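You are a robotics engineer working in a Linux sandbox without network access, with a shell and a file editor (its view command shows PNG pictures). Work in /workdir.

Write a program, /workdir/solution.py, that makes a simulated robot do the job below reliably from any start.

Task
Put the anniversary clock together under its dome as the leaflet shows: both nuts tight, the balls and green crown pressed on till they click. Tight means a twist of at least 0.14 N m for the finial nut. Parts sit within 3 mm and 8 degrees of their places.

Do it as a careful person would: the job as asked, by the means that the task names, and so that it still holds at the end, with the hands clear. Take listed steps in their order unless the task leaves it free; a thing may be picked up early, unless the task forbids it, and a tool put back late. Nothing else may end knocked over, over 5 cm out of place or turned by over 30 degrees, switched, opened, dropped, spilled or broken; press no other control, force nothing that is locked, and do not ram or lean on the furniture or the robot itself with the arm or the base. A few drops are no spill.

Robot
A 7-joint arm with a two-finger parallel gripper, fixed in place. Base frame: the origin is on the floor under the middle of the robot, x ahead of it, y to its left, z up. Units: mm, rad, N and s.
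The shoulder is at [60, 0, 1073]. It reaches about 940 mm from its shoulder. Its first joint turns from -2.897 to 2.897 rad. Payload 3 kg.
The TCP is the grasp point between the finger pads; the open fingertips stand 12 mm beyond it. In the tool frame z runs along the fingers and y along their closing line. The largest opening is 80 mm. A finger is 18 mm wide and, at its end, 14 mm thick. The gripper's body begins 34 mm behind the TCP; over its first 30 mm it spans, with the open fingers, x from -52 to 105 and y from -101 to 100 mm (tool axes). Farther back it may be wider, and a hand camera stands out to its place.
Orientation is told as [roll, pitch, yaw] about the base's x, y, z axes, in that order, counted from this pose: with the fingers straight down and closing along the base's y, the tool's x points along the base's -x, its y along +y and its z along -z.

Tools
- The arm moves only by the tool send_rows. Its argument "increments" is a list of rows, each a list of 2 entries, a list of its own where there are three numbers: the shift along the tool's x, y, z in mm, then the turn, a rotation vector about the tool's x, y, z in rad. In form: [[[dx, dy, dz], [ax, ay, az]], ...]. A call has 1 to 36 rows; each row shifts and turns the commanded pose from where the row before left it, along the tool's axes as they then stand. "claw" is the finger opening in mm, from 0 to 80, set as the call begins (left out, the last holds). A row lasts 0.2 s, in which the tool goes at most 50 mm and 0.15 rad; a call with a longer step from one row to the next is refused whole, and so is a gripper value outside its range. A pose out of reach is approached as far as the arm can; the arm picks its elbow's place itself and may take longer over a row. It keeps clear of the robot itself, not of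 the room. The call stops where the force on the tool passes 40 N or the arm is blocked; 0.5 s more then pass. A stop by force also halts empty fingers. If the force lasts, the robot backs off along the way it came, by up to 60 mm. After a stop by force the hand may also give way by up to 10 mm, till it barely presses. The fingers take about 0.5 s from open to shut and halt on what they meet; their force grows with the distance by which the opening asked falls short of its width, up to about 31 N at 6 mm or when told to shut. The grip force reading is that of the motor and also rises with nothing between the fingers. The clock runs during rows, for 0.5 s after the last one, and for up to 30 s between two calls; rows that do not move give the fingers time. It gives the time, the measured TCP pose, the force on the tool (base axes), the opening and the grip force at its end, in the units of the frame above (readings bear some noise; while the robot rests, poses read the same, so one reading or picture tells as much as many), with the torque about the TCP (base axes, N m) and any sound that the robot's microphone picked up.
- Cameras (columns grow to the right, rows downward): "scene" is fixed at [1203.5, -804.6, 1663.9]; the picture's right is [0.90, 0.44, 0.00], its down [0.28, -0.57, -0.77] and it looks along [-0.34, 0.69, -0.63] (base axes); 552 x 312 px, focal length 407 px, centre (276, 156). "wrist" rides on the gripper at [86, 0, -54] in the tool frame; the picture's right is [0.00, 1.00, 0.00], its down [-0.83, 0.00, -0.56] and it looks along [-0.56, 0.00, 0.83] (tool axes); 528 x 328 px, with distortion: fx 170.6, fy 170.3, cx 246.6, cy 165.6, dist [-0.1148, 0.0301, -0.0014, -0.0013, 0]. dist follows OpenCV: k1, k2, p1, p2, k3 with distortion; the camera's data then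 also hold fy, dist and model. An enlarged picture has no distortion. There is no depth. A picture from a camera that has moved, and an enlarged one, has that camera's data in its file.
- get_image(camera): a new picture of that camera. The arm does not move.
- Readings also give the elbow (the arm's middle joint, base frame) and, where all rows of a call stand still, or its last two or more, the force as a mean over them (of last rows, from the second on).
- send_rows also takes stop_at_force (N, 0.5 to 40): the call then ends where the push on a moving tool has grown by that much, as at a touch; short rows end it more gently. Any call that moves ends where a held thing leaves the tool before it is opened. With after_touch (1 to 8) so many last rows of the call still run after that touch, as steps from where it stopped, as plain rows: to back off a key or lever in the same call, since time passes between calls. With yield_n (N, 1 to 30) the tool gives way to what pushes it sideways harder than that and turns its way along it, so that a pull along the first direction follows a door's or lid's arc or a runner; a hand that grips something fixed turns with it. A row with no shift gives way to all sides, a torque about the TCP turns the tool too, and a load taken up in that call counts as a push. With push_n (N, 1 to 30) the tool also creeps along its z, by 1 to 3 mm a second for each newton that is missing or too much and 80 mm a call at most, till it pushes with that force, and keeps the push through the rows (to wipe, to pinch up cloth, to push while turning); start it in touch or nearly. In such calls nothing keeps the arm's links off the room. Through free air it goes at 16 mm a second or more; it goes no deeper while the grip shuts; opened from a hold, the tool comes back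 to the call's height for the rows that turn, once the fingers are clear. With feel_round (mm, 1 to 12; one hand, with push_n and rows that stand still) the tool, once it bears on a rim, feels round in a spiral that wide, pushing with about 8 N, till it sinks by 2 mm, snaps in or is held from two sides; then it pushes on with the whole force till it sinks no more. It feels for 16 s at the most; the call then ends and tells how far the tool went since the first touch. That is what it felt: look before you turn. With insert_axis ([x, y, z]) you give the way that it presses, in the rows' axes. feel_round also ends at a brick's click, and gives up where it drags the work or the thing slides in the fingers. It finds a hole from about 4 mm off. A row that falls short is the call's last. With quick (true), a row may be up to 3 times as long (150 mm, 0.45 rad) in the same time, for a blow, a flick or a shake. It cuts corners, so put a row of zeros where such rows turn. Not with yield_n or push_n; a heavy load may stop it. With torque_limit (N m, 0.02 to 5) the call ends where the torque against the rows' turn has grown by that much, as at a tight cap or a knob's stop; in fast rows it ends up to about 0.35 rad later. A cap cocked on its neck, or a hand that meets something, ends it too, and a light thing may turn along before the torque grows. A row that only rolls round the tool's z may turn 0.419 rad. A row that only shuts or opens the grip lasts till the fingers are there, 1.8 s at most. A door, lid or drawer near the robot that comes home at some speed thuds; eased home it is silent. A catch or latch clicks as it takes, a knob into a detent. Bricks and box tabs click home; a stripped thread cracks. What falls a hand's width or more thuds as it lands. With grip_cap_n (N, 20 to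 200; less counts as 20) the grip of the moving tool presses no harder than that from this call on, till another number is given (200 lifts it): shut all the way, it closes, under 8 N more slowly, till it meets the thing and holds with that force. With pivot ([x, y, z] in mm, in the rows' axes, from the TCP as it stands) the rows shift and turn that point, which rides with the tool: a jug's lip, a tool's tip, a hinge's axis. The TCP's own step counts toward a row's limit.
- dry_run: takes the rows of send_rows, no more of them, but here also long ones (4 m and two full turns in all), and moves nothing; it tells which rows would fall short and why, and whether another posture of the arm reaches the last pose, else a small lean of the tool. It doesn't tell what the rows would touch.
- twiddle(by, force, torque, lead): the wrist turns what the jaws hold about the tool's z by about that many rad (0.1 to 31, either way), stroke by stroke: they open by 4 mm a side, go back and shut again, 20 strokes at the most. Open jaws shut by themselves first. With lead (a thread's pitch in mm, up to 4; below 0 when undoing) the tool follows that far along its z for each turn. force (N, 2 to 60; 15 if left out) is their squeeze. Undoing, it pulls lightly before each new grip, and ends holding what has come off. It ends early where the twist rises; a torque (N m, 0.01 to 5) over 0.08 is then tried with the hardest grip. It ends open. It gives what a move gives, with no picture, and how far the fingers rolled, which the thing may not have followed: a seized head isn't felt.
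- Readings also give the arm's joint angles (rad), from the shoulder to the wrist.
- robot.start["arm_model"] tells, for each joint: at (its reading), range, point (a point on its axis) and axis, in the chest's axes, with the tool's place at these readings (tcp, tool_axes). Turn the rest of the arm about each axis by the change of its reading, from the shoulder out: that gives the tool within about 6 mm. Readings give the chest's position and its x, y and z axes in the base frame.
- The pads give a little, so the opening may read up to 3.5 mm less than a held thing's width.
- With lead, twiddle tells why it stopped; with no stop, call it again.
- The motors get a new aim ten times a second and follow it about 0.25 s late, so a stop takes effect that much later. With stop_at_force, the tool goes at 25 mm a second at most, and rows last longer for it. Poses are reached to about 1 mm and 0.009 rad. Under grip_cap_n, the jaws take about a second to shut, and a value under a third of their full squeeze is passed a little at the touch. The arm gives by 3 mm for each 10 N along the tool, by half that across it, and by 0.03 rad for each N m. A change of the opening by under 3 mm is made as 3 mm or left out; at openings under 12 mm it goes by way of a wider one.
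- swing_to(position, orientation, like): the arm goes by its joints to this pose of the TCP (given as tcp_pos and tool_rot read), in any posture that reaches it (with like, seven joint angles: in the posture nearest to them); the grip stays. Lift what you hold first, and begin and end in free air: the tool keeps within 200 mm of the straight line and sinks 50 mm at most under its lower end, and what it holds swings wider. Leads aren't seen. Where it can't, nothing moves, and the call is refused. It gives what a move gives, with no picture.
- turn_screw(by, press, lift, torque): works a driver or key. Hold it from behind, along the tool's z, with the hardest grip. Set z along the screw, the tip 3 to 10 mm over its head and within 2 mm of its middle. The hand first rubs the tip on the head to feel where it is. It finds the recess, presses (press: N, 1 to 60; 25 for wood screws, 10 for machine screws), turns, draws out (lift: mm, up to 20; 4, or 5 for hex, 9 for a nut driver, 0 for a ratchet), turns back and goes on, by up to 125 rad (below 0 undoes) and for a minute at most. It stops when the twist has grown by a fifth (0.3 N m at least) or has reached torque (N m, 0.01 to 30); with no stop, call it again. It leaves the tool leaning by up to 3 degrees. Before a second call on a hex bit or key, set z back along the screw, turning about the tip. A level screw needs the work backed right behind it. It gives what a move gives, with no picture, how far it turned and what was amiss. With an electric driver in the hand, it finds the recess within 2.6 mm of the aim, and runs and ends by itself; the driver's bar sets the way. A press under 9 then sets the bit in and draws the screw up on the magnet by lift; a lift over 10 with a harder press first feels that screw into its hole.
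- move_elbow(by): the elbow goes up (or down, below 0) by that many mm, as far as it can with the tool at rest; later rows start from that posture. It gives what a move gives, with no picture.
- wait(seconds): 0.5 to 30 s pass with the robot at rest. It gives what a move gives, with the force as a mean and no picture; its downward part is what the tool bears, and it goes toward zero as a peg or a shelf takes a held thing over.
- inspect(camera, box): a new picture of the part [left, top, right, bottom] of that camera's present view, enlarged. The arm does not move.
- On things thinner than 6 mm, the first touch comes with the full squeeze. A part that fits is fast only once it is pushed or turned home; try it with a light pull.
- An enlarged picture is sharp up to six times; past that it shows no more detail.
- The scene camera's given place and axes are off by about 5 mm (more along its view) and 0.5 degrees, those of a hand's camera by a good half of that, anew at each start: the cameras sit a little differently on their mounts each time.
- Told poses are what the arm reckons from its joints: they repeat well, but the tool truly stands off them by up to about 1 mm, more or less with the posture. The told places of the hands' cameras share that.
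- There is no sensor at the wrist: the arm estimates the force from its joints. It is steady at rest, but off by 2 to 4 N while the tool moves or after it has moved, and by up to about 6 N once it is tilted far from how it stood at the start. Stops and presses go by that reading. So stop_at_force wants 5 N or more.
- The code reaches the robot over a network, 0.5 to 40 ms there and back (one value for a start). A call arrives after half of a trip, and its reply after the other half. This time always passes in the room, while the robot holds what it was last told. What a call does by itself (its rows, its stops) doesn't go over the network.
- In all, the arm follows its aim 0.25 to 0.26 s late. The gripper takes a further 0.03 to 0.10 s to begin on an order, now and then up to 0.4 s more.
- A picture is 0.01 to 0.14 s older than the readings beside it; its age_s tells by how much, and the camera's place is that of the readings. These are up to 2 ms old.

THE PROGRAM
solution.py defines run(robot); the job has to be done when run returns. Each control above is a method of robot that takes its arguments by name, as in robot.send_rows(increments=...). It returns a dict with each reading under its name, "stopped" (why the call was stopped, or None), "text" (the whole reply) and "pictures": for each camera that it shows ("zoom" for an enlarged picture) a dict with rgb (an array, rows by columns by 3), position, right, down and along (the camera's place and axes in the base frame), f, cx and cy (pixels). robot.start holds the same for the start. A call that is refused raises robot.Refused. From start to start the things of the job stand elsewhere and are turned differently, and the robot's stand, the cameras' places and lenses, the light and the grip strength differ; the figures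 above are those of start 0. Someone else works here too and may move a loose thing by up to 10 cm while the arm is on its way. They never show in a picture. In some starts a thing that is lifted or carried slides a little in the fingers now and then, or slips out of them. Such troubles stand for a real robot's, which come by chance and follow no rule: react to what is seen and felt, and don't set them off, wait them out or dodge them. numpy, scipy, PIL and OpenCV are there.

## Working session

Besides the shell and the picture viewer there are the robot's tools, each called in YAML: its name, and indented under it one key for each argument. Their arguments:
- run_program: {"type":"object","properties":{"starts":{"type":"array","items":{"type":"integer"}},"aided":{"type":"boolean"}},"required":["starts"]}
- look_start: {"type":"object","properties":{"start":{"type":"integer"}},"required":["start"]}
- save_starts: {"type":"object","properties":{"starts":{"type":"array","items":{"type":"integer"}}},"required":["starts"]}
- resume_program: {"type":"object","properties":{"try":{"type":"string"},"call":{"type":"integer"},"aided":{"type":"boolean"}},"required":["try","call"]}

Start 0 reads:
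clock: 0.0
tcp_pos: [179.6, 376.4, 1045.0]
tool_rot: [-0.001, 0.002, -0.004]
force: [0.0, 0.0, 0.0]
wrist_torque: [0.0, 0.0, 0.0]
grip_width: 80.0
grip_force: 0.1
joint angles: [1.236, -0.438, 0.026, 2.59, 0.014, 0.99, 1.255]
elbow: [38.0, -54.8, 1394.1]
chest position: [-0.0, 0.1, 1073.0]
chest axes: [[1.0, 0.0002, 0.0], [-0.0002, 1.0, 0.0], [0.0, 0.0, 1.0]]
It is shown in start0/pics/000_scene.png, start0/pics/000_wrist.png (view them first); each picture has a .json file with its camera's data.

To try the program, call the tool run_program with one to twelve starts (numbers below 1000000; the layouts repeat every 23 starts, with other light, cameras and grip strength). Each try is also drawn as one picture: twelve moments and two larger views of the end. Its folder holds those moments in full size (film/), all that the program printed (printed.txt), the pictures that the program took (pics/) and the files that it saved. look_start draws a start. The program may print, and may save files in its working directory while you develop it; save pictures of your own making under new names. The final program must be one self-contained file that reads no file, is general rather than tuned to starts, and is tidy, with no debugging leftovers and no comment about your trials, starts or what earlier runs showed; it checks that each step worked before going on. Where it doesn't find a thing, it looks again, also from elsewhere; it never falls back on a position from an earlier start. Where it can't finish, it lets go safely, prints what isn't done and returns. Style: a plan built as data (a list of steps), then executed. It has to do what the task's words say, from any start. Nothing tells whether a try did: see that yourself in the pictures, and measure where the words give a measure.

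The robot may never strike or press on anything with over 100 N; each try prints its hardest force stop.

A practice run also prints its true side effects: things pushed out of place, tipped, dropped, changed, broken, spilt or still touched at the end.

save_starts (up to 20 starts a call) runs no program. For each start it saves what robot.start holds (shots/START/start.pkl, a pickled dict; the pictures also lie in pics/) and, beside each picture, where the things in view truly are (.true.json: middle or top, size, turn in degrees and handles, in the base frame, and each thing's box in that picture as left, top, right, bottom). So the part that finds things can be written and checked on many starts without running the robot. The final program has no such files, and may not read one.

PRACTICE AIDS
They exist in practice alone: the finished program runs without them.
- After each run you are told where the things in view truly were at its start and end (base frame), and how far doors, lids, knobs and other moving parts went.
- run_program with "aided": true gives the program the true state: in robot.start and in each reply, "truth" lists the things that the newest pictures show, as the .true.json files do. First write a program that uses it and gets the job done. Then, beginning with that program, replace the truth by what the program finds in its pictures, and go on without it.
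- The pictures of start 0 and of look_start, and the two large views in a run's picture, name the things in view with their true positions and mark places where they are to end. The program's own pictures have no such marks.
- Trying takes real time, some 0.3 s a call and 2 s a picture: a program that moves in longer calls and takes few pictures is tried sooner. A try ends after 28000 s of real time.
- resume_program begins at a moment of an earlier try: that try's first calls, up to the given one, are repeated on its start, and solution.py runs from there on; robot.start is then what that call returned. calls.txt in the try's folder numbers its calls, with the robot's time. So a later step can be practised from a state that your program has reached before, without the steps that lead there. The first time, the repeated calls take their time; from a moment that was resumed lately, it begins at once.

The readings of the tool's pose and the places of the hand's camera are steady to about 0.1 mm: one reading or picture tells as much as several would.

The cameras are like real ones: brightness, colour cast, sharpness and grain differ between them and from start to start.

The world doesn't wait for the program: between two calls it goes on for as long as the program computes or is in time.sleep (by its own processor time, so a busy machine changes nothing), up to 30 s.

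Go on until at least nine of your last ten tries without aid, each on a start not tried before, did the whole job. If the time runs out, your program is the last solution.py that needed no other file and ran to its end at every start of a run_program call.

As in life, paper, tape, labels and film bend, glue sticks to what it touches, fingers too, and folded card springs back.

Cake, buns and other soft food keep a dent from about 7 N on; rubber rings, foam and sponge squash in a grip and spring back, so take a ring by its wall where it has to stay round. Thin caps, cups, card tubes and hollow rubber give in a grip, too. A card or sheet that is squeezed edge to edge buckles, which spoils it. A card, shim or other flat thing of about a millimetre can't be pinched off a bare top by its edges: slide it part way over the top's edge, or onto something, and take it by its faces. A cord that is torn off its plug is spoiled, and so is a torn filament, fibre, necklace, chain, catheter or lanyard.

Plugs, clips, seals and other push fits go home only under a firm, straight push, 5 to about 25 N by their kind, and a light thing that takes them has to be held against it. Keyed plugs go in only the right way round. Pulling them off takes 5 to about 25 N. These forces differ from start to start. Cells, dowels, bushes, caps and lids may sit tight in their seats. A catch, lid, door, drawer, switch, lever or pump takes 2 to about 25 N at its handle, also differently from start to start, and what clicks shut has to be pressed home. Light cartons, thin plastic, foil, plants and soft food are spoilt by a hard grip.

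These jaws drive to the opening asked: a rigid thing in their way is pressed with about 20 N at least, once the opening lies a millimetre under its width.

```bash
cd /workdir; ls -laR . | head -50; cat start0/pics/*.json; nproc; free -g; python3 -c "import cv2, scipy, numpy, sys; print(cv2.__version__, scipy.__version__, numpy.__version__, sys.version)"
```

```text
.:
total 16
drwxr-xr-x  4 agent agent 4096 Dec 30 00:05 .
drwxr-xr-x 22 root  root  4096 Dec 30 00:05 ..
drwxr-xr-x  2 agent agent 4096 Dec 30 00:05 pics
drwxr-xr-x  3 agent agent 4096 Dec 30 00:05 start0

./pics:
total 8
drwxr-xr-x 2 agent agent 4096 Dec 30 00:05 .
drwxr-xr-x 4 agent agent 4096 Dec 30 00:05 ..

./start0:
total 12
drwxr-xr-x 3 agent agent 4096 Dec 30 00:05 .
drwxr-xr-x 4 agent agent 4096 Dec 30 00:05 ..
drwxr-xr-x 2 agent agent 4096 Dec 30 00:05 pics

./start0/pics:
total 484
drwxr-xr-x 2 agent agent   4096 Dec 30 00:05 .
drwxr-xr-x 3 agent agent   4096 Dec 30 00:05 ..
-rw-r--r-- 1 agent agent    197 Jan  1  1970 000_scene.json
-rw-r--r-- 1 agent agent 235119 Jan  1  1970 000_scene.png
-rw-r--r-- 1 agent agent    273 Jan  1  1970 000_wrist.json
-rw-r--r-- 1 agent agent 241410 Jan  1  1970 000_wrist.png
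{"position": [1203.5, -804.6, 1663.9], "right": [0.8957, 0.4447, 0.0], "down": [0.2816, -0.5672, -0.7739], "along": [-0.3441, 0.6932, -0.6333], "f": 406.8, "cx": 276.0, "cy": 156.0, "age_s": 0.086}{"position": [93.6, 376.9, 1098.4], "right": [0.004, 1.0, -0.0001], "down": [0.8271, -0.0033, 0.5619], "along": [0.5619, -0.0024, -0.8271], "f": 170.6, "cx": 246.6, "cy": 165.6, "fy": 170.3, "dist": [-0.1148, 0.0301, -0.0014, -0.0013, 0], "model": "radial", "age_s": 0.042}2
               total        used        free      shared  buff/cache   available
Mem:               3           0           3           0           0           3
Swap:              0           0           0
4.12.0 1.16.1 2.3.5 3.13.15 (main, Aug  5 2026, 12:25:43) [GCC 15.3.0]
```

View /workdir/start0/pics/000_scene.png

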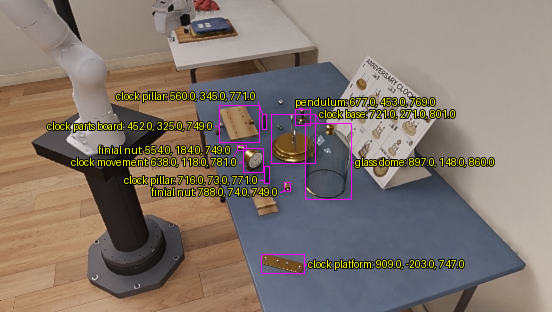

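View /workdir/start0/pics/000_wrist.png

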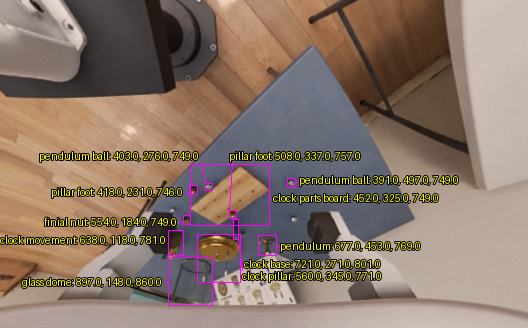

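save_starts:
  starts: [0,1,2,3,4,5,6,7,8,9,10,11]

```text
shots/0: start.pkl, pics/000_scene.true.json, pics/000_wrist.true.json
shots/1: start.pkl, pics/000_scene.true.json, pics/000_wrist.true.json
shots/2: start.pkl, pics/000_scene.true.json, pics/000_wrist.true.json
shots/3: start.pkl, pics/000_scene.true.json, pics/000_wrist.true.json
shots/4: start.pkl, pics/000_scene.true.json, pics/000_wrist.true.json
shots/5: start.pkl, pics/000_scene.true.json, pics/000_wrist.true.json
shots/6: start.pkl, pics/000_scene.true.json, pics/000_wrist.true.json
shots/7: start.pkl, pics/000_scene.true.json, pics/000_wrist.true.json
shots/8: start.pkl, pics/000_scene.true.json, pics/000_wrist.true.json
shots/9: start.pkl, pics/000_scene.true.json, pics/000_wrist.true.json
shots/10: start.pkl, pics/000_scene.true.json, pics/000_wrist.true.json
shots/11: start.pkl, pics/000_scene.true.json, pics/000_wrist.true.json
```

look_start:
  start: 1

```text
clock: 0.0
tcp_pos: [370.6, 313.3, 1023.6]
tool_rot: [0.002, 0.0, 0.0]
force: [0.0, 0.0, 0.0]
wrist_torque: [0.0, 0.0, 0.0]
grip_width: 80.0
grip_force: 0.1
joint angles: [0.787, -0.26, 0.003, 2.487, 0.002, 0.913, 0.789]
elbow: [59.0, -0.9, 1400.1]
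chest position: [0.1, -0.1, 1073.1]
chest axes: [[1.0, -0.0002, 0.0], [0.0002, 1.0, 0.0], [0.0, 0.0, 1.0]]
pictures: runs/002_start1/pics/000_scene.png, runs/002_start1/pics/000_wrist.png
```

```bash
cd /workdir; ls -R shots/0 runs; cat shots/0/pics/000_scene.true.json; echo; cat shots/0/pics/000_wrist.true.json; python3 -c "
import pickle
d=pickle.load(open('shots/0/start.pkl','rb'))
for k,v in d.items():
    if k=='pictures':
        for c,p in v.items(): print(c,{a:(b.shape if a=='rgb' else b) for a,b in p.items()})
    else: print(k,v)
"
```

```text
runs:
002_start1

runs/002_start1:
pics

runs/002_start1/pics:
000_scene.json
000_scene.png
000_wrist.json
000_wrist.png

shots/0:
pics
start.pkl

shots/0/pics:
000_scene.json
000_scene.png
000_scene.true.json
000_wrist.json
000_wrist.png
000_wrist.true.json
{"time_s": 0.0, "things": [{"name": "clock base", "centre": [721.0, 271.0, 801.0], "size": [164.0, 164.0, 121.0], "yaw": 122.0, "tilt": 0, "foot_top_z": [740.0, 861.0], "box": [271, 114, 315, 163]}, {"name": "pendulum", "centre": [677.0, 453.0, 769.0], "size": [64.0, 64.0, 58.0], "yaw": 3.0, "tilt": 0, "foot_top_z": [740.0, 798.0], "box": [295, 109, 310, 125]}, {"name": "pillar foot", "centre": [508.0, 337.0, 757.0], "size": [21.0, 21.0, 12.0], "yaw": -94.0, "tilt": 0, "foot_top_z": [751.0, 763.0]}, {"name": "clock pillar", "centre": [716.0, 73.0, 771.0], "size": [16.0, 16.0, 62.0], "yaw": 119.0, "tilt": 0, "foot_top_z": [740.0, 802.0], "box": [264, 166, 269, 183]}, {"name": "pillar foot", "centre": [418.0, 231.0, 746.0], "size": [21.0, 21.0, 12.0], "yaw": 28.0, "tilt": 0, "foot_top_z": [740.0, 752.0]}, {"name": "clock pillar", "centre": [560.0, 345.0, 771.0], "size": [16.0, 16.0, 62.0], "yaw": 138.0, "tilt": 0, "foot_top_z": [740.0, 802.0], "box": [262, 114, 266, 129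]}, {"name": "clock platform", "centre": [909.0, -203.0, 747.0], "size": [120.0, 34.0, 14.0], "yaw": 10.0, "tilt": 0, "foot_top_z": [740.0, 754.0], "box": [261, 254, 304, 273]}, {"name": "clock movement", "centre": [638.0, 118.0, 781.0], "size": [64.0, 33.0, 82.0], "yaw": 69.0, "tilt": 0, "foot_top_z": [740.0, 822.0], "box": [243, 148, 263, 172]}, {"name": "glass dome", "centre": [897.0, 148.0, 860.0], "size": [140.0, 140.0, 240.0], "yaw": -161.0, "tilt": 0, "foot_top_z": [740.0, 980.0], "box": [305, 123, 351, 199]}, {"name": "pendulum ball", "centre": [391.0, 497.0, 749.0], "size": [19.0, 19.0, 18.0], "yaw": -166.0, "tilt": 0, "foot_top_z": [740.0, 758.0]}, {"name": "pendulum ball", "centre": [403.0, 276.0, 749.0], "size": [19.0, 19.0, 18.0], "yaw": -1.0, "tilt": 0, "foot_top_z": [740.0, 758.0]}, {"name": "finial nut", "centre": [554.0, 184.0, 749.0], "size": [19.0, 19.0, 30.0], "yaw": 8.0, "tilt": 90, "foot_top_z": [740.0, 759.0], "box": [237, 145, 246, 150]}, {"name": "finial nut", "centre": [788.0, 74.0, 749.0], "size": [19.0, 19.0, 30.0], "yaw": 129.0, "tilt": 90, "foot_top_z": [740.0, 759.0], "box": [284, 182, 290, 191]}, {"name": "clock parts board", "centre": [452.0, 325.0, 749.0], "size": [220.0, 110.0, 19.0], "yaw": -45.0, "tilt": 0, "foot_top_z": [740.0, 759.0], "box": [219, 105, 259, 142]}]}
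{"time_s": 0.0, "things": [{"name": "clock base", "centre": [721.0, 271.0, 801.0], "size": [164.0, 164.0, 121.0], "yaw": 122.0, "tilt": 0, "foot_top_z": [740.0, 861.0], "box": [197, 234, 240, 282]}, {"name": "pendulum", "centre": [677.0, 453.0, 769.0], "size": [64.0, 64.0, 58.0], "yaw": 3.0, "tilt": 0, "foot_top_z": [740.0, 798.0], "box": [258, 235, 276, 255]}, {"name": "pillar foot", "centre": [508.0, 337.0, 757.0], "size": [21.0, 21.0, 12.0], "yaw": -94.0, "tilt": 0, "foot_top_z": [751.0, 763.0], "box": [229, 210, 236, 218]}, {"name": "clock pillar", "centre": [716.0, 73.0, 771.0], "size": [16.0, 16.0, 62.0], "yaw": 119.0, "tilt": 0, "foot_top_z": [740.0, 802.0]}, {"name": "pillar foot", "centre": [418.0, 231.0, 746.0], "size": [21.0, 21.0, 12.0], "yaw": 28.0, "tilt": 0, "foot_top_z": [740.0, 752.0], "box": [189, 185, 197, 194]}, {"name": "clock pillar", "centre": [560.0, 345.0, 771.0], "size": [16.0, 16.0, 62.0], "yaw": 138.0, "tilt": 0, "foot_top_z": [740.0, 802.0], "box": [233, 219, 238, 239]}, {"name": "clock platform", "centre": [909.0, -203.0, 747.0], "size": [120.0, 34.0, 14.0], "yaw": 10.0, "tilt": 0, "foot_top_z": [740.0, 754.0]}, {"name": "clock movement", "centre": [638.0, 118.0, 781.0], "size": [64.0, 33.0, 82.0], "yaw": 69.0, "tilt": 0, "foot_top_z": [740.0, 822.0], "box": [168, 230, 183, 255]}, {"name": "glass dome", "centre": [897.0, 148.0, 860.0], "size": [140.0, 140.0, 240.0], "yaw": -161.0, "tilt": 0, "foot_top_z": [740.0, 980.0], "box": [168, 257, 212, 305]}, {"name": "pendulum ball", "centre": [391.0, 497.0, 749.0], "size": [19.0, 19.0, 18.0], "yaw": -166.0, "tilt": 0, "foot_top_z": [740.0, 758.0], "box": [287, 178, 295, 187]}, {"name": "pendulum ball", "centre": [403.0, 276.0, 749.0], "size": [19.0, 19.0, 18.0], "yaw": -1.0, "tilt": 0, "foot_top_z":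 [740.0, 758.0], "box": [205, 183, 212, 190]}, {"name": "finial nut", "centre": [554.0, 184.0, 749.0], "size": [19.0, 19.0, 30.0], "yaw": 8.0, "tilt": 90, "foot_top_z": [740.0, 759.0], "box": [183, 215, 190, 224]}, {"name": "finial nut", "centre": [788.0, 74.0, 749.0], "size": [19.0, 19.0, 30.0], "yaw": 129.0, "tilt": 90, "foot_top_z": [740.0, 759.0]}, {"name": "clock parts board", "centre": [452.0, 325.0, 749.0], "size": [220.0, 110.0, 19.0], "yaw": -45.0, "tilt": 0, "foot_top_z": [740.0, 759.0], "box": [190, 164, 269, 225]}]}stopped None
text clock: 0.0
tcp_pos: [179.6, 376.4, 1045.0]
tool_rot: [-0.001, 0.002, -0.004]
force: [0.0, 0.0, 0.0]
wrist_torque: [0.0, 0.0, 0.0]
grip_width: 80.0
grip_force: 0.1
joint angles: [1.236, -0.438, 0.026, 2.59, 0.014, 0.99, 1.255]
elbow: [38.0, -54.8, 1394.1]
chest position: [-0.0, 0.1, 1073.0]
chest axes: [[1.0, 0.0002, 0.0], [-0.0002, 1.0, 0.0], [0.0, 0.0, 1.0]]
clock 0.0
tcp_pos [179.6, 376.4, 1045.0]
tool_rot [-0.001, 0.002, -0.004]
force [0.0, 0.0, 0.0]
wrist_torque [0.0, 0.0, 0.0]
grip_width 80.0
grip_force 0.1
joint angles [1.236, -0.438, 0.026, 2.59, 0.014, 0.99, 1.255]
elbow [38.0, -54.8, 1394.1]
chest position [-0.0, 0.1, 1073.0]
chest axes [[1.0, 0.0002, 0.0], [-0.0002, 1.0, 0.0], [0.0, 0.0, 1.0]]
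scene {'position': array([1203.5, -804.6, 1663.9]), 'right': array([0.8957, 0.4447, 0.    ]), 'down': array([ 0.2816, -0.5672, -0.7739]), 'along': array([-0.3441,  0.6932, -0.6333]), 'f': 406.8, 'cx': 276.0, 'cy': 156.0, 'age_s': 0.086, 'rgb': (312, 552, 3)}
wrist {'position': array([  93.6,  376.9, 1098.4]), 'right': array([ 4.e-03,  1.e+00, -1.e-04]), 'down': array([ 0.8271, -0.0033,  0.5619]), 'along': array([ 0.5619, -0.0024, -0.8271]), 'f': 170.6, 'cx': 246.6, 'cy': 165.6, 'fy': 170.3, 'dist': array([-0.1148,  0.0301, -0.0014, -0.0013,  0.    ]), 'model': 'radial', 'age_s': 0.042, 'rgb': (328, 528, 3)}
arm_model {'at': [1.23482, -0.43738, 0.0267, 2.58989, 0.01431, 0.9903, 1.25542], 'range': [[-2.86234, 2.86234], [-1.72788, 1.72788], [-2.86234, 2.86234], [0.10472, 3.03687], [-2.86234, 2.86234], [-0.57596, 3.12414], [-3.64774, 2.07694]], 'point': [[60.0, 0.0, 0.0], [60.0, 0.0, 0.0], [15.9, -126.4, 286.3], [38.4, -55.1, 321.2], [152.3, 292.9, 179.0], [152.3, 292.9, 179.0], [179.8, 376.3, 71.9]], 'axis': [[0.0, 0.0, 1.0], [-0.9441, 0.3297, 0.0], [-0.1396, -0.3998, 0.9059], [-0.9517, 0.3067, -0.0113], [0.2621, 0.7932, -0.5496], [-0.9494, 0.3142, 0.0007], [-0.0011, -0.0011, -1.0]], 'slides': [False, False, False, False, False, False, False], 'tcp': [179.7, 376.2, -28.1], 'tool_axes': [[-1.0, 0.0042, 0.0011], [0.0042, 1.0, -0.0011], [-0.0011, -0.0011, -1.0]]}
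```

View /workdir/runs/002_start1/pics/000_scene.png

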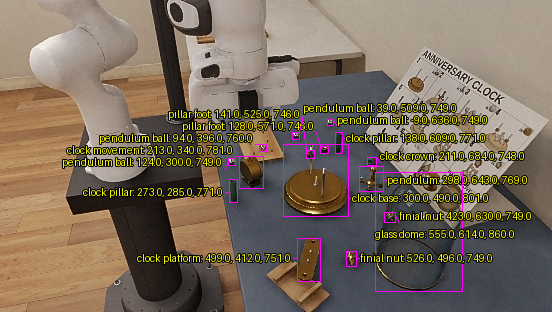

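```bash
cd /workdir; cat > show_truth.py <<'E'
import json,sys,pickle
for s in sys.argv[1:]:
    d=pickle.load(open(f'shots/{s}/start.pkl','rb'))
    print('START',s,d['tcp_pos'],d['tool_rot'],d['chest position'], 'scene',d['pictures']['scene']['position'],d['pictures']['scene']['f'], {k:d['pictures']['wrist'][k] for k in ('f','cx','cy')})
    seen=set()
    for c in ('scene','wrist'):
        for t in json.load(open(f'shots/{s}/pics/000_{c}.true.json'))['things']:
            k=(t['name'],tuple(t['centre']))
            if k in seen: continue
            seen.add(k)
            print('   ',t['name'],t['centre'],t['size'],'yaw',t['yaw'],'tilt',t['tilt'],t['foot_top_z'],{a:b for a,b in t.items() if a not in('name','centre','size','yaw','tilt','foot_top_z','box')} or '')
E
python3 show_truth.py 1 2 3 4 5
python3 -c "
from PIL import Image
W=Image.new('RGB',(552*3,312*4))
for i in range(12):
    W.paste(Image.open(f'shots/{i}/pics/000_scene.png'),(552*(i%3),312*(i//3)))
W.save('pics/all_scene.png')
"
```

```text
START 1 [370.6, 313.3, 1023.6] [0.002, 0.0, 0.0] [0.1, -0.1, 1073.1] scene [1032.3  221.  1427.1] 406.8 {'f': 170.6, 'cx': 246.6, 'cy': 165.6}
    clock base [300.0, 490.0, 801.0] [164.0, 164.0, 121.0] yaw 0.0 tilt 0 [740.0, 861.0] 
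    pendulum [298.0, 643.0, 769.0] [64.0, 64.0, 58.0] yaw 52.0 tilt 0 [740.0, 798.0] 
    pillar foot [128.0, 571.0, 746.0] [21.0, 21.0, 12.0] yaw -110.0 tilt 0 [740.0, 752.0] 
    clock pillar [273.0, 285.0, 771.0] [16.0, 16.0, 62.0] yaw 61.0 tilt 0 [740.0, 802.0] 
    pillar foot [141.0, 525.0, 746.0] [21.0, 21.0, 12.0] yaw 33.0 tilt 0 [740.0, 752.0] 
    clock pillar [138.0, 609.0, 771.0] [16.0, 16.0, 62.0] yaw 91.0 tilt 0 [740.0, 802.0] 
    clock platform [499.0, 412.0, 751.0] [120.0, 34.0, 14.0] yaw 152.0 tilt 4 [740.0, 762.0] 
    clock movement [213.0, 340.0, 781.0] [64.0, 33.0, 82.0] yaw -156.0 tilt 0 [740.0, 822.0] 
    glass dome [555.0, 614.0, 860.0] [140.0, 140.0, 240.0] yaw 78.0 tilt 0 [740.0, 980.0] 
    pendulum ball [-9.0, 636.0, 749.0] [19.0, 19.0, 18.0] yaw -115.0 tilt 0 [740.0, 758.0] 
    pendulum ball [94.0, 396.0, 760.0] [19.0, 19.0, 18.0] yaw 114.0 tilt 0 [751.0, 769.0] 
    pendulum ball [124.0, 300.0, 749.0] [19.0, 19.0, 18.0] yaw -108.0 tilt 0 [740.0, 758.0] 
    pendulum ball [39.0, 509.0, 749.0] [19.0, 19.0, 18.0] yaw -28.0 tilt 0 [740.0, 758.0] 
    finial nut [423.0, 630.0, 749.0] [19.0, 19.0, 30.0] yaw -176.0 tilt 90 [740.0, 759.0] 
    finial nut [526.0, 496.0, 749.0] [19.0, 19.0, 30.0] yaw -15.0 tilt 90 [740.0, 759.0] 
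    clock crown [211.0, 684.0, 748.0] [17.0, 17.0, 31.0] yaw 128.0 tilt 97 [738.0, 758.0] 
START 2 [440.0, -66.7, 1059.5] [0.0, 0.0, 0.0] [-0.0, -0.0, 1072.9] scene [  42.7  426.4 1621.2] 296.0 {'f': 170.6, 'cx': 246.6, 'cy': 165.6}
    clock base [642.0, 225.0, 801.0] [164.0, 164.0, 121.0] yaw -50.0 tilt 0 [740.0, 861.0] 
    pendulum [540.0, 51.0, 769.0] [64.0, 64.0, 58.0] yaw 175.0 tilt 0 [740.0, 798.0] 
    pillar foot [406.0, 385.0, 746.0] [21.0, 21.0, 12.0] yaw -61.0 tilt 0 [740.0, 752.0] 
    clock pillar [467.0, 414.0, 771.0] [16.0, 16.0, 62.0] yaw -80.0 tilt 0 [740.0, 802.0] 
    pillar foot [587.0, 421.0, 746.0] [21.0, 21.0, 12.0] yaw 67.0 tilt 0 [740.0, 752.0] 
    clock pillar [346.0, 235.0, 782.0] [16.0, 16.0, 62.0] yaw -72.0 tilt 0 [751.0, 813.0] 
    clock platform [424.0, 134.0, 747.0] [120.0, 34.0, 14.0] yaw 96.0 tilt 0 [740.0, 754.0] 
    clock movement [752.0, 313.0, 781.0] [64.0, 33.0, 82.0] yaw -49.0 tilt 0 [740.0, 822.0] 
    glass dome [859.0, 107.0, 860.0] [140.0, 140.0, 240.0] yaw -106.0 tilt 0 [740.0, 980.0] 
    pendulum ball [569.0, 474.0, 749.0] [19.0, 19.0, 18.0] yaw -126.0 tilt 0 [740.0, 758.0] 
    pendulum ball [449.0, 541.0, 749.0] [19.0, 19.0, 18.0] yaw 79.0 tilt 0 [740.0, 758.0] 
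    pendulum ball [187.0, 367.0, 750.0] [19.0, 19.0, 18.0] yaw 106.0 tilt 53 [735.0, 765.0] 
    pendulum ball [378.0, 522.0, 749.0] [19.0, 19.0, 18.0] yaw -117.0 tilt 0 [740.0, 758.0] 
    finial nut [758.0, -80.0, 749.0] [19.0, 19.0, 30.0] yaw -110.0 tilt 90 [740.0, 759.0] 
    finial nut [764.0, 15.0, 749.0] [19.0, 19.0, 30.0] yaw 43.0 tilt 90 [740.0, 759.0] 
    clock crown [545.0, 369.0, 748.0] [17.0, 17.0, 31.0] yaw 91.0 tilt 97 [738.0, 758.0] 
START 3 [207.4, 312.7, 1026.8] [0.002, 0.0, 0.002] [0.2, -0.1, 1072.8] scene [ 640.4 -280.9 1564.9] 359.6 {'f': 170.6, 'cx': 246.6, 'cy': 165.6}
    clock base [493.0, 502.0, 801.0] [164.0, 164.0, 121.0] yaw -47.0 tilt 0 [740.0, 861.0] 
    pendulum [378.0, 645.0, 769.0] [64.0, 64.0, 58.0] yaw 44.0 tilt 0 [740.0, 798.0] 
    pillar foot [354.0, 776.0, 746.0] [21.0, 21.0, 12.0] yaw -17.0 tilt 0 [740.0, 752.0] 
    clock pillar [144.0, 563.0, 771.0] [16.0, 16.0, 62.0] yaw 100.0 tilt 0 [740.0, 802.0] 
    pillar foot [424.0, 717.0, 746.0] [21.0, 21.0, 12.0] yaw -48.0 tilt 0 [740.0, 752.0] 
    clock pillar [132.0, 699.0, 747.0] [16.0, 16.0, 62.0] yaw -138.0 tilt 90 [737.0, 758.0] 
    clock platform [568.0, 172.0, 751.0] [120.0, 34.0, 14.0] yaw 63.0 tilt 13 [740.0, 761.0] 
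    clock movement [589.0, 398.0, 781.0] [64.0, 33.0, 82.0] yaw -37.0 tilt 0 [740.0, 822.0] 
    glass dome [818.0, 240.0, 860.0] [140.0, 140.0, 240.0] yaw -120.0 tilt 0 [740.0, 980.0] 
    pendulum ball [178.0, 496.0, 749.0] [19.0, 19.0, 18.0] yaw -154.0 tilt 0 [740.0, 758.0] 
    pendulum ball [352.0, 378.0, 749.0] [19.0, 19.0, 18.0] yaw 128.0 tilt 0 [740.0, 758.0] 
    pendulum ball [260.0, 521.0, 760.0] [19.0, 19.0, 18.0] yaw 25.0 tilt 0 [751.0, 769.0] 
    pendulum ball [181.0, 723.0, 749.0] [19.0, 19.0, 18.0] yaw -44.0 tilt 0 [740.0, 758.0] 
    finial nut [347.0, 452.0, 749.0] [19.0, 19.0, 30.0] yaw 32.0 tilt 90 [740.0, 759.0] 
    finial nut [690.0, 440.0, 749.0] [19.0, 19.0, 30.0] yaw -14.0 tilt 90 [740.0, 759.0] 
    clock crown [566.0, 613.0, 748.0] [17.0, 17.0, 31.0] yaw -146.0 tilt 97 [738.0, 758.0] 
START 4 [426.6, 100.7, 1024.9] [0.002, 0.0, -0.002] [-0.2, 0.1, 1073.0] scene [-203.   592.3 1551.5] 332.4 {'f': 170.6, 'cx': 246.6, 'cy': 165.6}
    clock base [550.0, 413.0, 801.0] [164.0, 164.0, 121.0] yaw -48.0 tilt 0 [740.0, 861.0] 
    pendulum [473.0, 721.0, 769.0] [64.0, 64.0, 58.0] yaw -125.0 tilt 0 [740.0, 798.0] 
    pillar foot [434.0, 564.0, 746.0] [21.0, 21.0, 12.0] yaw -129.0 tilt 0 [740.0, 752.0] 
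    clock pillar [184.0, 596.0, 771.0] [16.0, 16.0, 62.0] yaw 174.0 tilt 0 [740.0, 802.0] 
    pillar foot [447.0, 507.0, 746.0] [21.0, 21.0, 12.0] yaw -17.0 tilt 0 [740.0, 752.0] 
    clock pillar [146.0, 553.0, 771.0] [16.0, 16.0, 62.0] yaw 115.0 tilt 0 [740.0, 802.0] 
    clock platform [667.0, 173.0, 765.0] [120.0, 34.0, 14.0] yaw -119.0 tilt 0 [758.0, 772.0] 
    clock movement [406.0, 352.0, 781.0] [64.0, 33.0, 82.0] yaw 48.0 tilt 0 [740.0, 822.0] 
    glass dome [909.0, 278.0, 860.0] [140.0, 140.0, 240.0] yaw 72.0 tilt 0 [740.0, 980.0] 
    pendulum ball [367.0, 378.0, 749.0] [19.0, 19.0, 18.0] yaw -41.0 tilt 0 [740.0, 758.0] 
    pendulum ball [301.0, 421.0, 749.0] [19.0, 19.0, 18.0] yaw 26.0 tilt 0 [740.0, 758.0] 
    pendulum ball [592.0, 603.0, 749.0] [19.0, 19.0, 18.0] yaw -70.0 tilt 0 [740.0, 758.0] 
    pendulum ball [281.0, 472.0, 749.0] [19.0, 19.0, 18.0] yaw -83.0 tilt 0 [740.0, 758.0] 
    finial nut [457.0, 317.0, 749.0] [19.0, 19.0, 30.0] yaw 41.0 tilt 90 [740.0, 759.0] 
    finial nut [506.0, 284.0, 749.0] [19.0, 19.0, 30.0] yaw -104.0 tilt 90 [740.0, 759.0] 
    clock crown [637.0, 556.0, 748.0] [17.0, 17.0, 31.0] yaw 38.0 tilt 97 [738.0, 758.0] 
START 5 [493.8, -66.7, 1038.9] [0.0, 0.0, 0.0] [0.2, 0.1, 1073.0] scene [-104.9  546.8 1621.1] 348.1 {'f': 170.6, 'cx': 246.6, 'cy': 165.6}
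    clock base [580.0, 199.0, 801.0] [164.0, 164.0, 121.0] yaw 85.0 tilt 0 [740.0, 861.0] 
    pendulum [518.0, 408.0, 769.0] [64.0, 64.0, 58.0] yaw -107.0 tilt 0 [740.0, 798.0] 
    pillar foot [602.0, 315.0, 746.0] [21.0, 21.0, 12.0] yaw 174.0 tilt 0 [740.0, 752.0] 
    clock pillar [278.0, 394.0, 771.0] [16.0, 16.0, 62.0] yaw -13.0 tilt 0 [740.0, 802.0] 
    pillar foot [451.0, 299.0, 746.0] [21.0, 21.0, 12.0] yaw 17.0 tilt 0 [740.0, 752.0] 
    clock pillar [621.0, 460.0, 771.0] [16.0, 16.0, 62.0] yaw 78.0 tilt 0 [740.0, 802.0] 
    clock platform [520.0, -83.0, 747.0] [120.0, 34.0, 14.0] yaw -53.0 tilt 0 [740.0, 754.0] 
    clock movement [361.0, -266.0, 781.0] [64.0, 33.0, 82.0] yaw 60.0 tilt 0 [740.0, 822.0] 
    glass dome [569.0, -256.0, 860.0] [140.0, 140.0, 240.0] yaw 63.0 tilt 0 [740.0, 980.0] 
    pendulum ball [415.0, 567.0, 749.0] [19.0, 19.0, 18.0] yaw -149.0 tilt 0 [740.0, 758.0] 
    pendulum ball [320.0, 533.0, 749.0] [19.0, 19.0, 18.0] yaw -101.0 tilt 0 [740.0, 758.0] 
    pendulum ball [404.0, 266.0, 749.0] [19.0, 19.0, 18.0] yaw -138.0 tilt 0 [740.0, 758.0] 
    pendulum ball [376.0, 113.0, 749.0] [19.0, 19.0, 18.0] yaw 10.0 tilt 0 [740.0, 758.0] 
    finial nut [325.0, -194.0, 749.0] [19.0, 19.0, 30.0] yaw 88.0 tilt 90 [740.0, 759.0] 
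    finial nut [493.0, 18.0, 749.0] [19.0, 19.0, 30.0] yaw 169.0 tilt 90 [740.0, 759.0] 
    clock crown [667.0, 476.0, 748.0] [17.0, 17.0, 31.0] yaw 82.0 tilt 97 [738.0, 758.0] 
```

View /workdir/pics/all_scene.png

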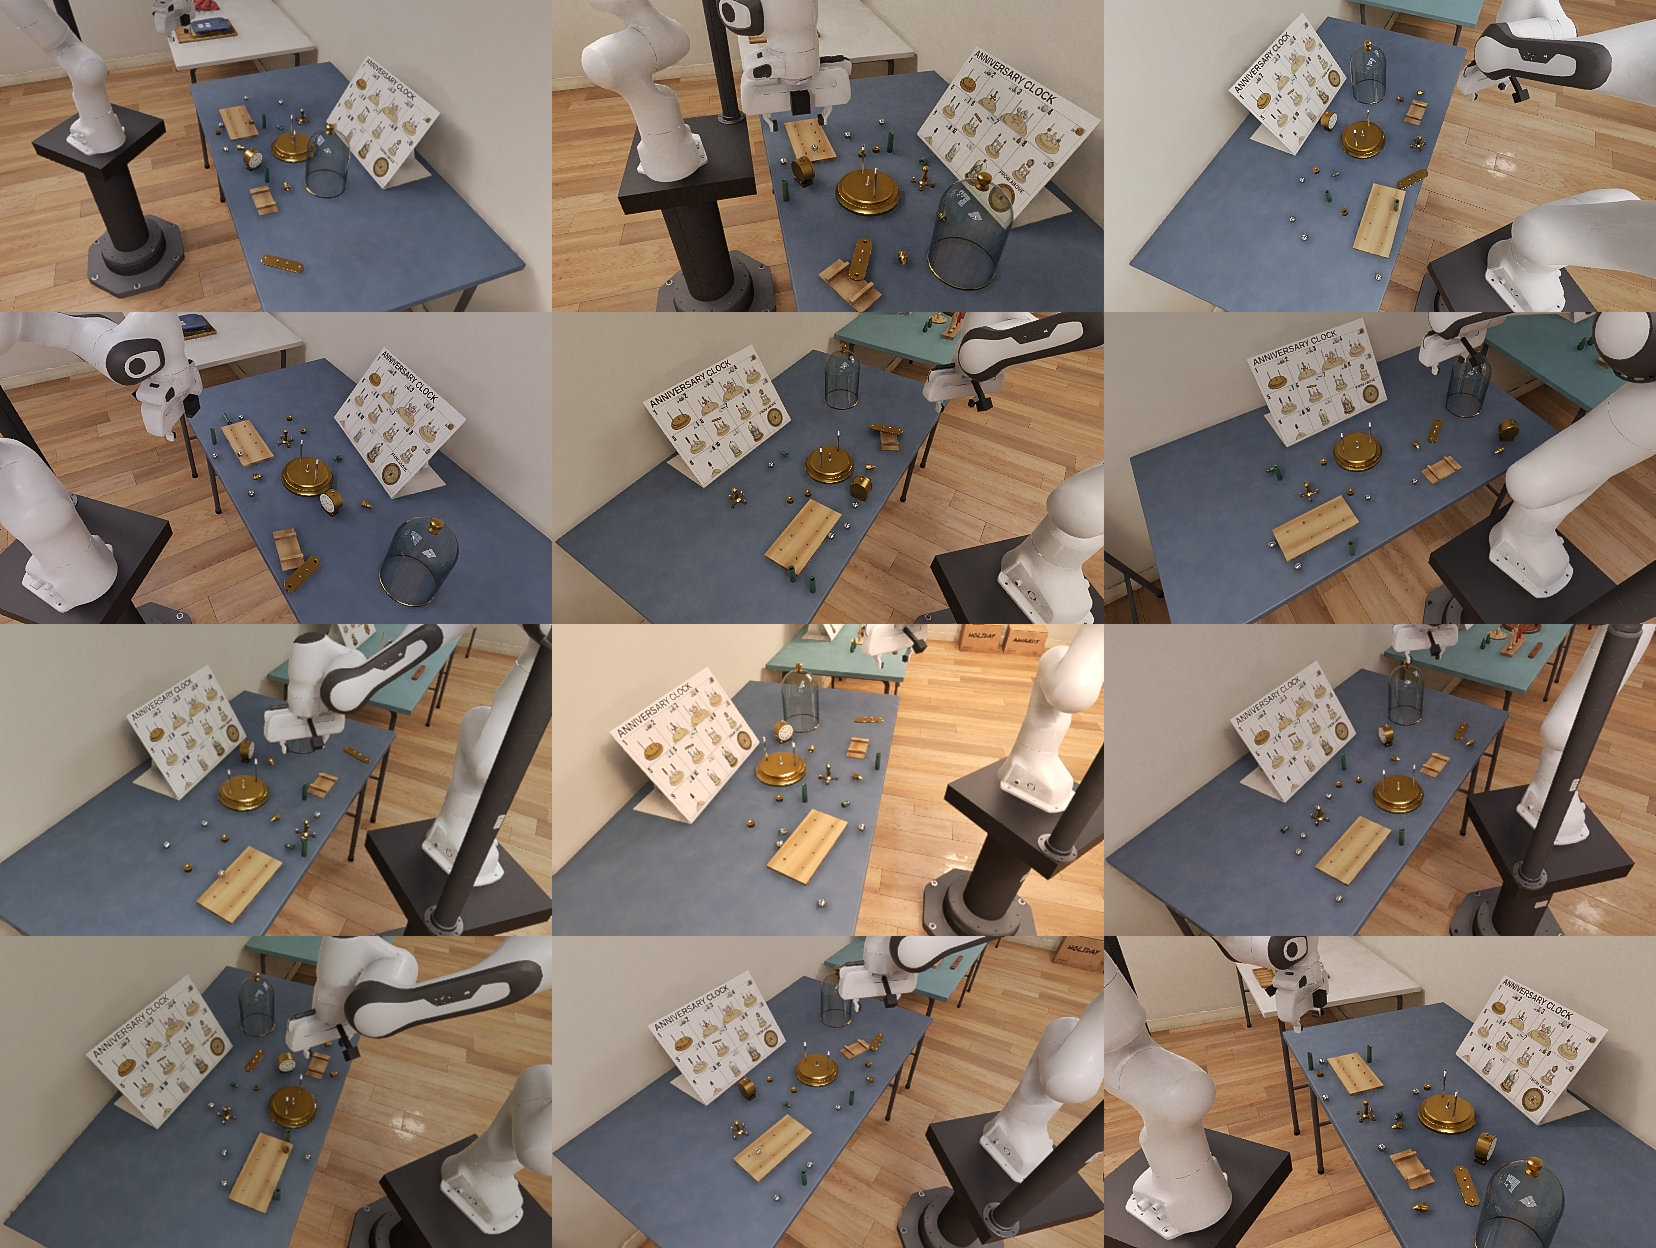

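```bash
cd /workdir; cat > solution.py <<'E'
def run(robot):
    print([k for k in dir(robot) if not k.startswith('_')])
    r=robot.inspect(camera='scene', box=[360,40,552,215])
    print(r['text']); print({k:(v.shape if k=='rgb' else v) for k,v in r['pictures']['zoom'].items()})
    for b in ([380,60,470,130],[430,70,520,140],[465,100,552,170],[365,100,455,170],[410,120,500,190],[440,150,530,220]):
        r=robot.inspect(camera='scene', box=b)
        print({k:(v.shape if k=='rgb' else v) for k,v in r['pictures']['zoom'].items()})
    for b in ([275,140,365,220],[220,140,290,210],[280,110,390,170],[260,230,370,312],[340,140,410,230],[370,160,470,300]):
        r=robot.inspect(camera='scene', box=b)
    r=robot.inspect(camera='wrist', box=[200,120,288,175])
    print({k:(v.shape if k=='rgb' else v) for k,v in r['pictures']['zoom'].items()})
    r=robot.send_rows(increments=[[[0,0,-5],[0,0,0]]])
    print(r)
    print(robot.start['truth'])
E
```

```text
(no output)
```

run_program:
  starts: [1]
  aided: true

```text
start 1: the program ran to its end; ended at 1 s after 15 calls; force stops 0; side effects: none; picture: runs/003_start1/film.png
truly, at the start (base frame, mm): clock base middle [300.0, 490.0, 801.0], turned 0.0 degrees; pendulum middle [298.0, 643.0, 769.0], turned 52.0 degrees; pillar foot middle [128.0, 571.0, 746.0], turned -110.0 degrees; clock pillar middle [273.0, 285.0, 771.0], turned 61.0 degrees; pillar foot middle [141.0, 525.0, 746.0], turned 33.0 degrees; clock pillar middle [138.0, 609.0, 771.0], turned 91.0 degrees; clock platform middle [499.0, 412.0, 751.0], turned 152.0 degrees; clock movement middle [213.0, 340.0, 781.0], turned -156.0 degrees; glass dome middle [555.0, 614.0, 860.0], turned 78.0 degrees; pendulum ball middle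 [-9.0, 636.0, 749.0], turned -115.0 degrees; pendulum ball middle [94.0, 396.0, 760.0], turned 114.0 degrees; pendulum ball middle [124.0, 300.0, 749.0], turned -108.0 degrees; pendulum ball middle [39.0, 509.0, 749.0], turned -28.0 degrees; finial nut middle [423.0, 630.0, 749.0], turned -176.0 degrees; finial nut middle [526.0, 496.0, 749.0], turned -15.0 degrees; clock crown middle [211.0, 684.0, 748.0], turned 128.0 degrees
truly, at the end (base frame, mm): clock base middle [300.0, 490.0, 801.0], turned 0.0 degrees; pendulum middle [298.0, 643.0, 769.0], turned 52.0 degrees; pillar foot middle [128.0, 571.0, 746.0], turned -110.0 degrees; clock pillar middle [273.0, 285.0, 771.0], turned 61.0 degrees; pillar foot middle [141.0, 525.0, 746.0], turned 33.0 degrees; clock pillar middle [138.0, 609.0, 771.0], turned 91.0 degrees; clock platform middle [499.0, 412.0, 751.0], turned 152.0 degrees; clock movement middle [213.0, 340.0, 781.0], turned -156.0 degrees; glass dome middle [555.0, 614.0, 860.0], turned 78.0 degrees; pendulum ball middle [-9.0, 636.0, 749.0], turned -115.0 degrees; pendulum ball middle [94.0, 396.0, 760.0], turned 114.0 degrees; pendulum ball middle [124.0, 300.0, 749.0], turned -108.0 degrees; pendulum ball middle [39.0, 509.0, 749.0], turned -28.0 degrees; finial nut middle [423.0, 630.0, 749.0], turned -176.0 degrees; finial nut middle [526.0, 496.0, 749.0], turned -15.0 degrees; clock crown middle [211.0, 684.0, 748.0], turned 128.0 degrees
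19.0, 30.0], 'yaw': -15.0, 'tilt': 90, 'foot_top_z': [740.0, 759.0]}, {'name': 'clock crown', 'centre': [211.0, 684.0, 748.0], 'size': [17.0, 17.0, 31.0], 'yaw': 128.0, 'tilt': 97, 'foot_top_z': [738.0, 758.0]}], 'pictures': {}}
[{'name': 'clock base', 'centre': [300.0, 490.0, 801.0], 'size': [164.0, 164.0, 121.0], 'yaw': 0.0, 'tilt': 0, 'foot_top_z': [740.0, 861.0]}, {'name': 'pendulum', 'centre': [298.0, 643.0, 769.0], 'size': [64.0, 64.0, 58.0], 'yaw': 52.0, 'tilt': 0, 'foot_top_z': [740.0, 798.0]}, {'name': 'pillar foot', 'centre': [128.0, 571.0, 746.0], 'size': [21.0, 21.0, 12.0], 'yaw': -110.0, 'tilt': 0, 'foot_top_z': [740.0, 752.0]}, {'name': 'clock pillar', 'centre': [273.0, 285.0, 771.0], 'size': [16.0, 16.0, 62.0], 'yaw': 61.0, 'tilt': 0, 'foot_top_z': [740.0, 802.0]}, {'name': 'pillar foot', 'centre': [141.0, 525.0, 746.0], 'size': [21.0, 21.0, 12.0], 'yaw': 33.0, 'tilt': 0, 'foot_top_z': [740.0, 752.0]}, {'name': 'clock pillar', 'centre': [138.0, 609.0, 771.0], 'size': [16.0, 16.0, 62.0], 'yaw': 91.0, 'tilt': 0, 'foot_top_z': [740.0, 802.0]}, {'name': 'clock platform', 'centre': [499.0, 412.0, 751.0], 'size': [120.0, 34.0, 14.0], 'yaw': 152.0, 'tilt': 4, 'foot_top_z': [740.0, 762.0]}, {'name': 'clock movement', 'centre': [213.0, 340.0, 781.0], 'size': [64.0, 33.0, 82.0], 'yaw': -156.0, 'tilt': 0, 'foot_top_z': [740.0, 822.0]}, {'name': 'glass dome', 'centre': [555.0, 614.0, 860.0], 'size': [140.0, 140.0, 240.0], 'yaw': 78.0, 'tilt': 0, 'foot_top_z': [740.0, 980.0]}, {'name': 'pendulum ball', 'centre': [-9.0, 636.0, 749.0], 'size': [19.0, 19.0, 18.0], 'yaw': -115.0, 'tilt': 0, 'foot_top_z': [740.0, 758.0]}, {'name': 'pendulum ball', 'centre': [94.0, 396.0, 760.0], 'size': [19.0, 19.0, 18.0], 'yaw': 114.0, 'tilt': 0, 'foot_top_z': [751.0, 769.0]}, {'name': 'pendulum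 ball', 'centre': [124.0, 300.0, 749.0], 'size': [19.0, 19.0, 18.0], 'yaw': -108.0, 'tilt': 0, 'foot_top_z': [740.0, 758.0]}, {'name': 'pendulum ball', 'centre': [39.0, 509.0, 749.0], 'size': [19.0, 19.0, 18.0], 'yaw': -28.0, 'tilt': 0, 'foot_top_z': [740.0, 758.0]}, {'name': 'finial nut', 'centre': [423.0, 630.0, 749.0], 'size': [19.0, 19.0, 30.0], 'yaw': -176.0, 'tilt': 90, 'foot_top_z': [740.0, 759.0]}, {'name': 'finial nut', 'centre': [526.0, 496.0, 749.0], 'size': [19.0, 19.0, 30.0], 'yaw': -15.0, 'tilt': 90, 'foot_top_z': [740.0, 759.0]}, {'name': 'clock crown', 'centre': [211.0, 684.0, 748.0], 'size': [17.0, 17.0, 31.0], 'yaw': 128.0, 'tilt': 97, 'foot_top_z': [738.0, 758.0]}]
```

save_starts:
  starts: [12,13,14,15,16,17,18,19,20,21,22,23,24]

```text
shots/12: start.pkl, pics/000_scene.true.json, pics/000_wrist.true.json
shots/13: start.pkl, pics/000_scene.true.json, pics/000_wrist.true.json
shots/14: start.pkl, pics/000_scene.true.json, pics/000_wrist.true.json
shots/15: start.pkl, pics/000_scene.true.json, pics/000_wrist.true.json
shots/16: start.pkl, pics/000_scene.true.json, pics/000_wrist.true.json
shots/17: start.pkl, pics/000_scene.true.json, pics/000_wrist.true.json
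shots/18: start.pkl, pics/000_scene.true.json, pics/000_wrist.true.json
shots/19: start.pkl, pics/000_scene.true.json, pics/000_wrist.true.json
shots/20: start.pkl, pics/000_scene.true.json, pics/000_wrist.true.json
shots/21: start.pkl, pics/000_scene.true.json, pics/000_wrist.true.json
shots/22: start.pkl, pics/000_scene.true.json, pics/000_wrist.true.json
shots/23: start.pkl, pics/000_scene.true.json, pics/000_wrist.true.json
shots/24: start.pkl, pics/000_scene.true.json, pics/000_wrist.true.json
```

```bash
cd /workdir; ls runs/003_start1 runs/003_start1/pics; cut -c1-1200 runs/003_start1/printed.txt | head -40; cat runs/003_start1/calls.txt
```

```text
runs/003_start1:
calls.txt
film
film.png
pics
printed.txt
solution.py

runs/003_start1/pics:
000_scene.json
000_scene.png
000_wrist.json
000_wrist.png
001_zoom.json
001_zoom.png
002_zoom.json
002_zoom.png
003_zoom.json
003_zoom.png
004_zoom.json
004_zoom.png
005_zoom.json
005_zoom.png
006_zoom.json
006_zoom.png
007_zoom.json
007_zoom.png
008_zoom.json
008_zoom.png
009_zoom.json
009_zoom.png
010_zoom.json
010_zoom.png
011_zoom.json
011_zoom.png
012_zoom.json
012_zoom.png
013_zoom.json
013_zoom.png
014_zoom.json
014_zoom.png
['Refused', 'start']
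1.78 times; it has an f, cx and cy of its own
{'position': array([1032.3,  221. , 1427.1]), 'right': array([0.231 , 0.9729, 0.    ]), 'down': array([ 0.5764, -0.1369, -0.8057]), 'along': array([-0.7839,  0.1861, -0.5924]), 'f': 725.2, 'cx': 59.9, 'cy': 206.8, 'age_s': 0.079, 'rgb': (312, 552, 3)}
{'position': array([1032.3,  221. , 1427.1]), 'right': array([0.231 , 0.9729, 0.    ]), 'down': array([ 0.5764, -0.1369, -0.8057]), 'along': array([-0.7839,  0.1861, -0.5924]), 'f': 1813.0, 'cx': -388.1, 'cy': 427.9, 'age_s': 0.089, 'rgb': (312, 552, 3)}
{'position': array([1032.3,  221. , 1427.1]), 'right': array([0.231 , 0.9729, 0.    ]), 'down': array([ 0.5764, -0.1369, -0.8057]), 'along': array([-0.7839,  0.1861, -0.5924]), 'f': 1813.0, 'cx': -611.0, 'cy': 383.3, 'age_s': 0.099, 'rgb': (312, 552, 3)}
{'position': array([1032.3,  221. , 1427.1]), 'right': array([0.231 , 0.9729, 0.    ]), 'down': array([ 0.5764, -0.1369, -0.8057]), 'along': array([-0.7839,  0.1861, -0.5924]), 'f': 1813.0, 'cx': -678.2, 'cy': 249.6, 'age_s': 0.109, 'rgb': (312, 552, 3)}
{'position': array([1032.3,  221. , 1427.1]), 'right': array([0.231 , 0.9729, 0.    ]), 'down': array([ 0.5764, -0.1369, -0.8057]), 'along': array([-0.7839,  0.1861, -0.5924]), 'f': 1813.0, 'cx': -321.3, 'cy': 249.6, 'age_s': 0.109, 'rgb': (312, 552, 3)}
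{'position': array([1032.3,  221. , 1427.1]), 'right': array([0.231 , 0.9729, 0.    ]), 'down': array([ 0.5764, -0.1369, -0.8057]), 'along': array([-0.7839,  0.1861, -0.5924]), 'f': 1813.0, 'cx': -521.8, 'cy': 160.5, 'age_s': 0.119, 'rgb': (312, 552, 3)}
{'position': array([1032.3,  221. , 1427.1]), 'right': array([0.231 , 0.9729, 0.    ]), 'down': array([ 0.5764, -0.1369, -0.8057]), 'along': array([-0.7839,  0.1861, -0.5924]), 'f': 1813.0, 'cx': -655.5, 'cy': 26.7, 'age_s': 0.129, 'rgb': (312, 552, 3)}
{'position': array([ 284.2,  313.4, 1077.2]), 'right': array([3.e-04, 1.e+00, 7.e-04]), 'down': array([ 8.259e-01, -7.000e-04,  5.638e-01]), 'along': array([ 5.638e-01,  4.000e-04, -8.259e-01]), 'f': 1003.4, 'cx': 279.3, 'cy': 272.4, 'age_s': 0.04, 'rgb': (328, 528, 3)}
{'stopped': None, 'text': "clock: 0.8\ntcp_pos: [370.3, 313.5, 1028.6]\ntool_rot: [0.002, 0.0, -0.002]\nforce: [0.9, 0.3, -0.5]\nwrist_torque: [-0.05, 0.06, -0.15]\ngrip_width: 80.0\ngrip_force: 0.0\njoint angles: [0.785, -0.267, 0.003, 2.48, 0.002, 0.927, 0.791]\nelbow: [56.9, -3.0, 1400.1]\njoints allow a turn about the tool's z of: [1.396, -5.236]\nchest position: [0.1, -0.1, 1073.1]\nchest axes: [[1.0, 0.0, 0.0], [0.0, 1.0, 0.0], [0.0, 0.0, 1.0]]", 'clock': 0.8, 'tcp_pos': [370.3, 313.5, 1028.6], 'tool_rot': [0.002, 0.0, -0.002], 'force': [0.9, 0.3, -0.5], 'wrist_torque': [-0.05, 0.06, -0.15], 'grip_width': 80.0, 'grip_force': 0.0, 'joint angles': [0.785, -0.267, 0.003, 2.48, 0.002, 0.927, 0.791], 'elbow': [56.9, -3.0, 1400.1], "joints allow a turn about the tool's z of": [1.396, -5.236], 'chest position': [0.1, -0.1, 1073.1], 'chest axes': [[1.0, 0.0, 0.0], [0.0, 1.0, 0.0], [0.0, 0.0, 1.0]], 'truth': [{'name': 'clock base', 'centre': [300.0, 490.0, 801.0], 'size': [164.0, 164.0, 121.0], 'yaw': 0.0, 'tilt':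 0, 'foot_top_z': [740.0, 861.0]}, {'name': 'pendulum', 'centre': [298.0, 643.0, 769.0], 'size': [64.0, 64.0, 58.0], 'yaw': 52.0, 'tilt': 0, 'foot_top_z': [740.0, 798.0]}, {'
[{'name': 'clock base', 'centre': [300.0, 490.0, 801.0], 'size': [164.0, 164.0, 121.0], 'yaw': 0.0, 'tilt': 0, 'foot_top_z': [740.0, 861.0]}, {'name': 'pendulum', 'centre': [298.0, 643.0, 769.0], 'size': [64.0, 64.0, 58.0], 'yaw': 52.0, 'tilt': 0, 'foot_top_z': [740.0, 798.0]}, {'name': 'pillar foot', 'centre': [128.0, 571.0, 746.0], 'size': [21.0, 21.0, 12.0], 'yaw': -110.0, 'tilt': 0, 'foot_top_z': [740.0, 752.0]}, {'name': 'clock pillar', 'centre': [273.0, 285.0, 771.0], 'size': [16.0, 16.0, 62.0], 'yaw': 61.0, 'tilt': 0, 'foot_top_z': [740.0, 802.0]}, {'name': 'pillar foot', 'centre': [141.0, 525.0, 746.0], 'size': [21.0, 21.0, 12.0], 'yaw': 33.0, 'tilt': 0, 'foot_top_z': [740.0, 752.0]}, {'name': 'clock pillar', 'centre': [138.0, 609.0, 771.0], 'size': [16.0, 16.0, 62.0], 'yaw': 91.0, 'tilt': 0, 'foot_top_z': [740.0, 802.0]}, {'name': 'clock platform', 'centre': [499.0, 412.0, 751.0], 'size': [120.0, 34.0, 14.0], 'yaw': 152.0, 'tilt': 4, 'foot_top_z': [740.0, 762.0]}, {'name': 'clock movement', 'centre': [213.0, 340.0, 781.0], 'size': [64.0, 33.0, 82.0], 'yaw': -156.0, 'tilt': 0, 'foot_top_z': [740.0, 822.0]}, {'name': 'glass dome', 'centre': [555.0, 614.0, 860.0], 'size': [14
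1 0.0 s inspect
2 0.0 s inspect
3 0.0 s inspect
4 0.0 s inspect
5 0.0 s inspect
6 0.1 s inspect
7 0.1 s inspect
8 0.1 s inspect
9 0.1 s inspect
10 0.1 s inspect
11 0.1 s inspect
12 0.1 s inspect
13 0.1 s inspect
14 0.1 s inspect
15 0.8 s send_rows
```

```bash
cd /workdir; cat > mont.py <<'E'
import sys
from PIL import Image, ImageDraw
def mont(files,out,cols=3,scale=1.0,label=True):
    ims=[Image.open(f).convert('RGB') for f in files]
    w=int(max(i.width for i in ims)*scale);h=int(max(i.height for i in ims)*scale)
    W=Image.new('RGB',(w*cols,h*((len(ims)+cols-1)//cols)))
    for k,i in enumerate(ims):
        i=i.resize((int(i.width*scale),int(i.height*scale)),Image.LANCZOS)
        if label: ImageDraw.Draw(i).text((3,3),files[k].split('/')[-1],fill=(255,0,255))
        W.paste(i,(w*(k%cols),h*(k//cols)))
    W.save(out)
if __name__=='__main__':
    mont(sys.argv[4:],sys.argv[1],int(sys.argv[2]),float(sys.argv[3]))
E
python3 mont.py pics/m.png 2 1.6 runs/003_start1/pics/00[2-7]_zoom.png; python3 mont.py pics/m2.png 3 1 runs/003_start1/pics/00[8-9]_zoom.png runs/003_start1/pics/01*_zoom.png
```

```text
(no output)
```

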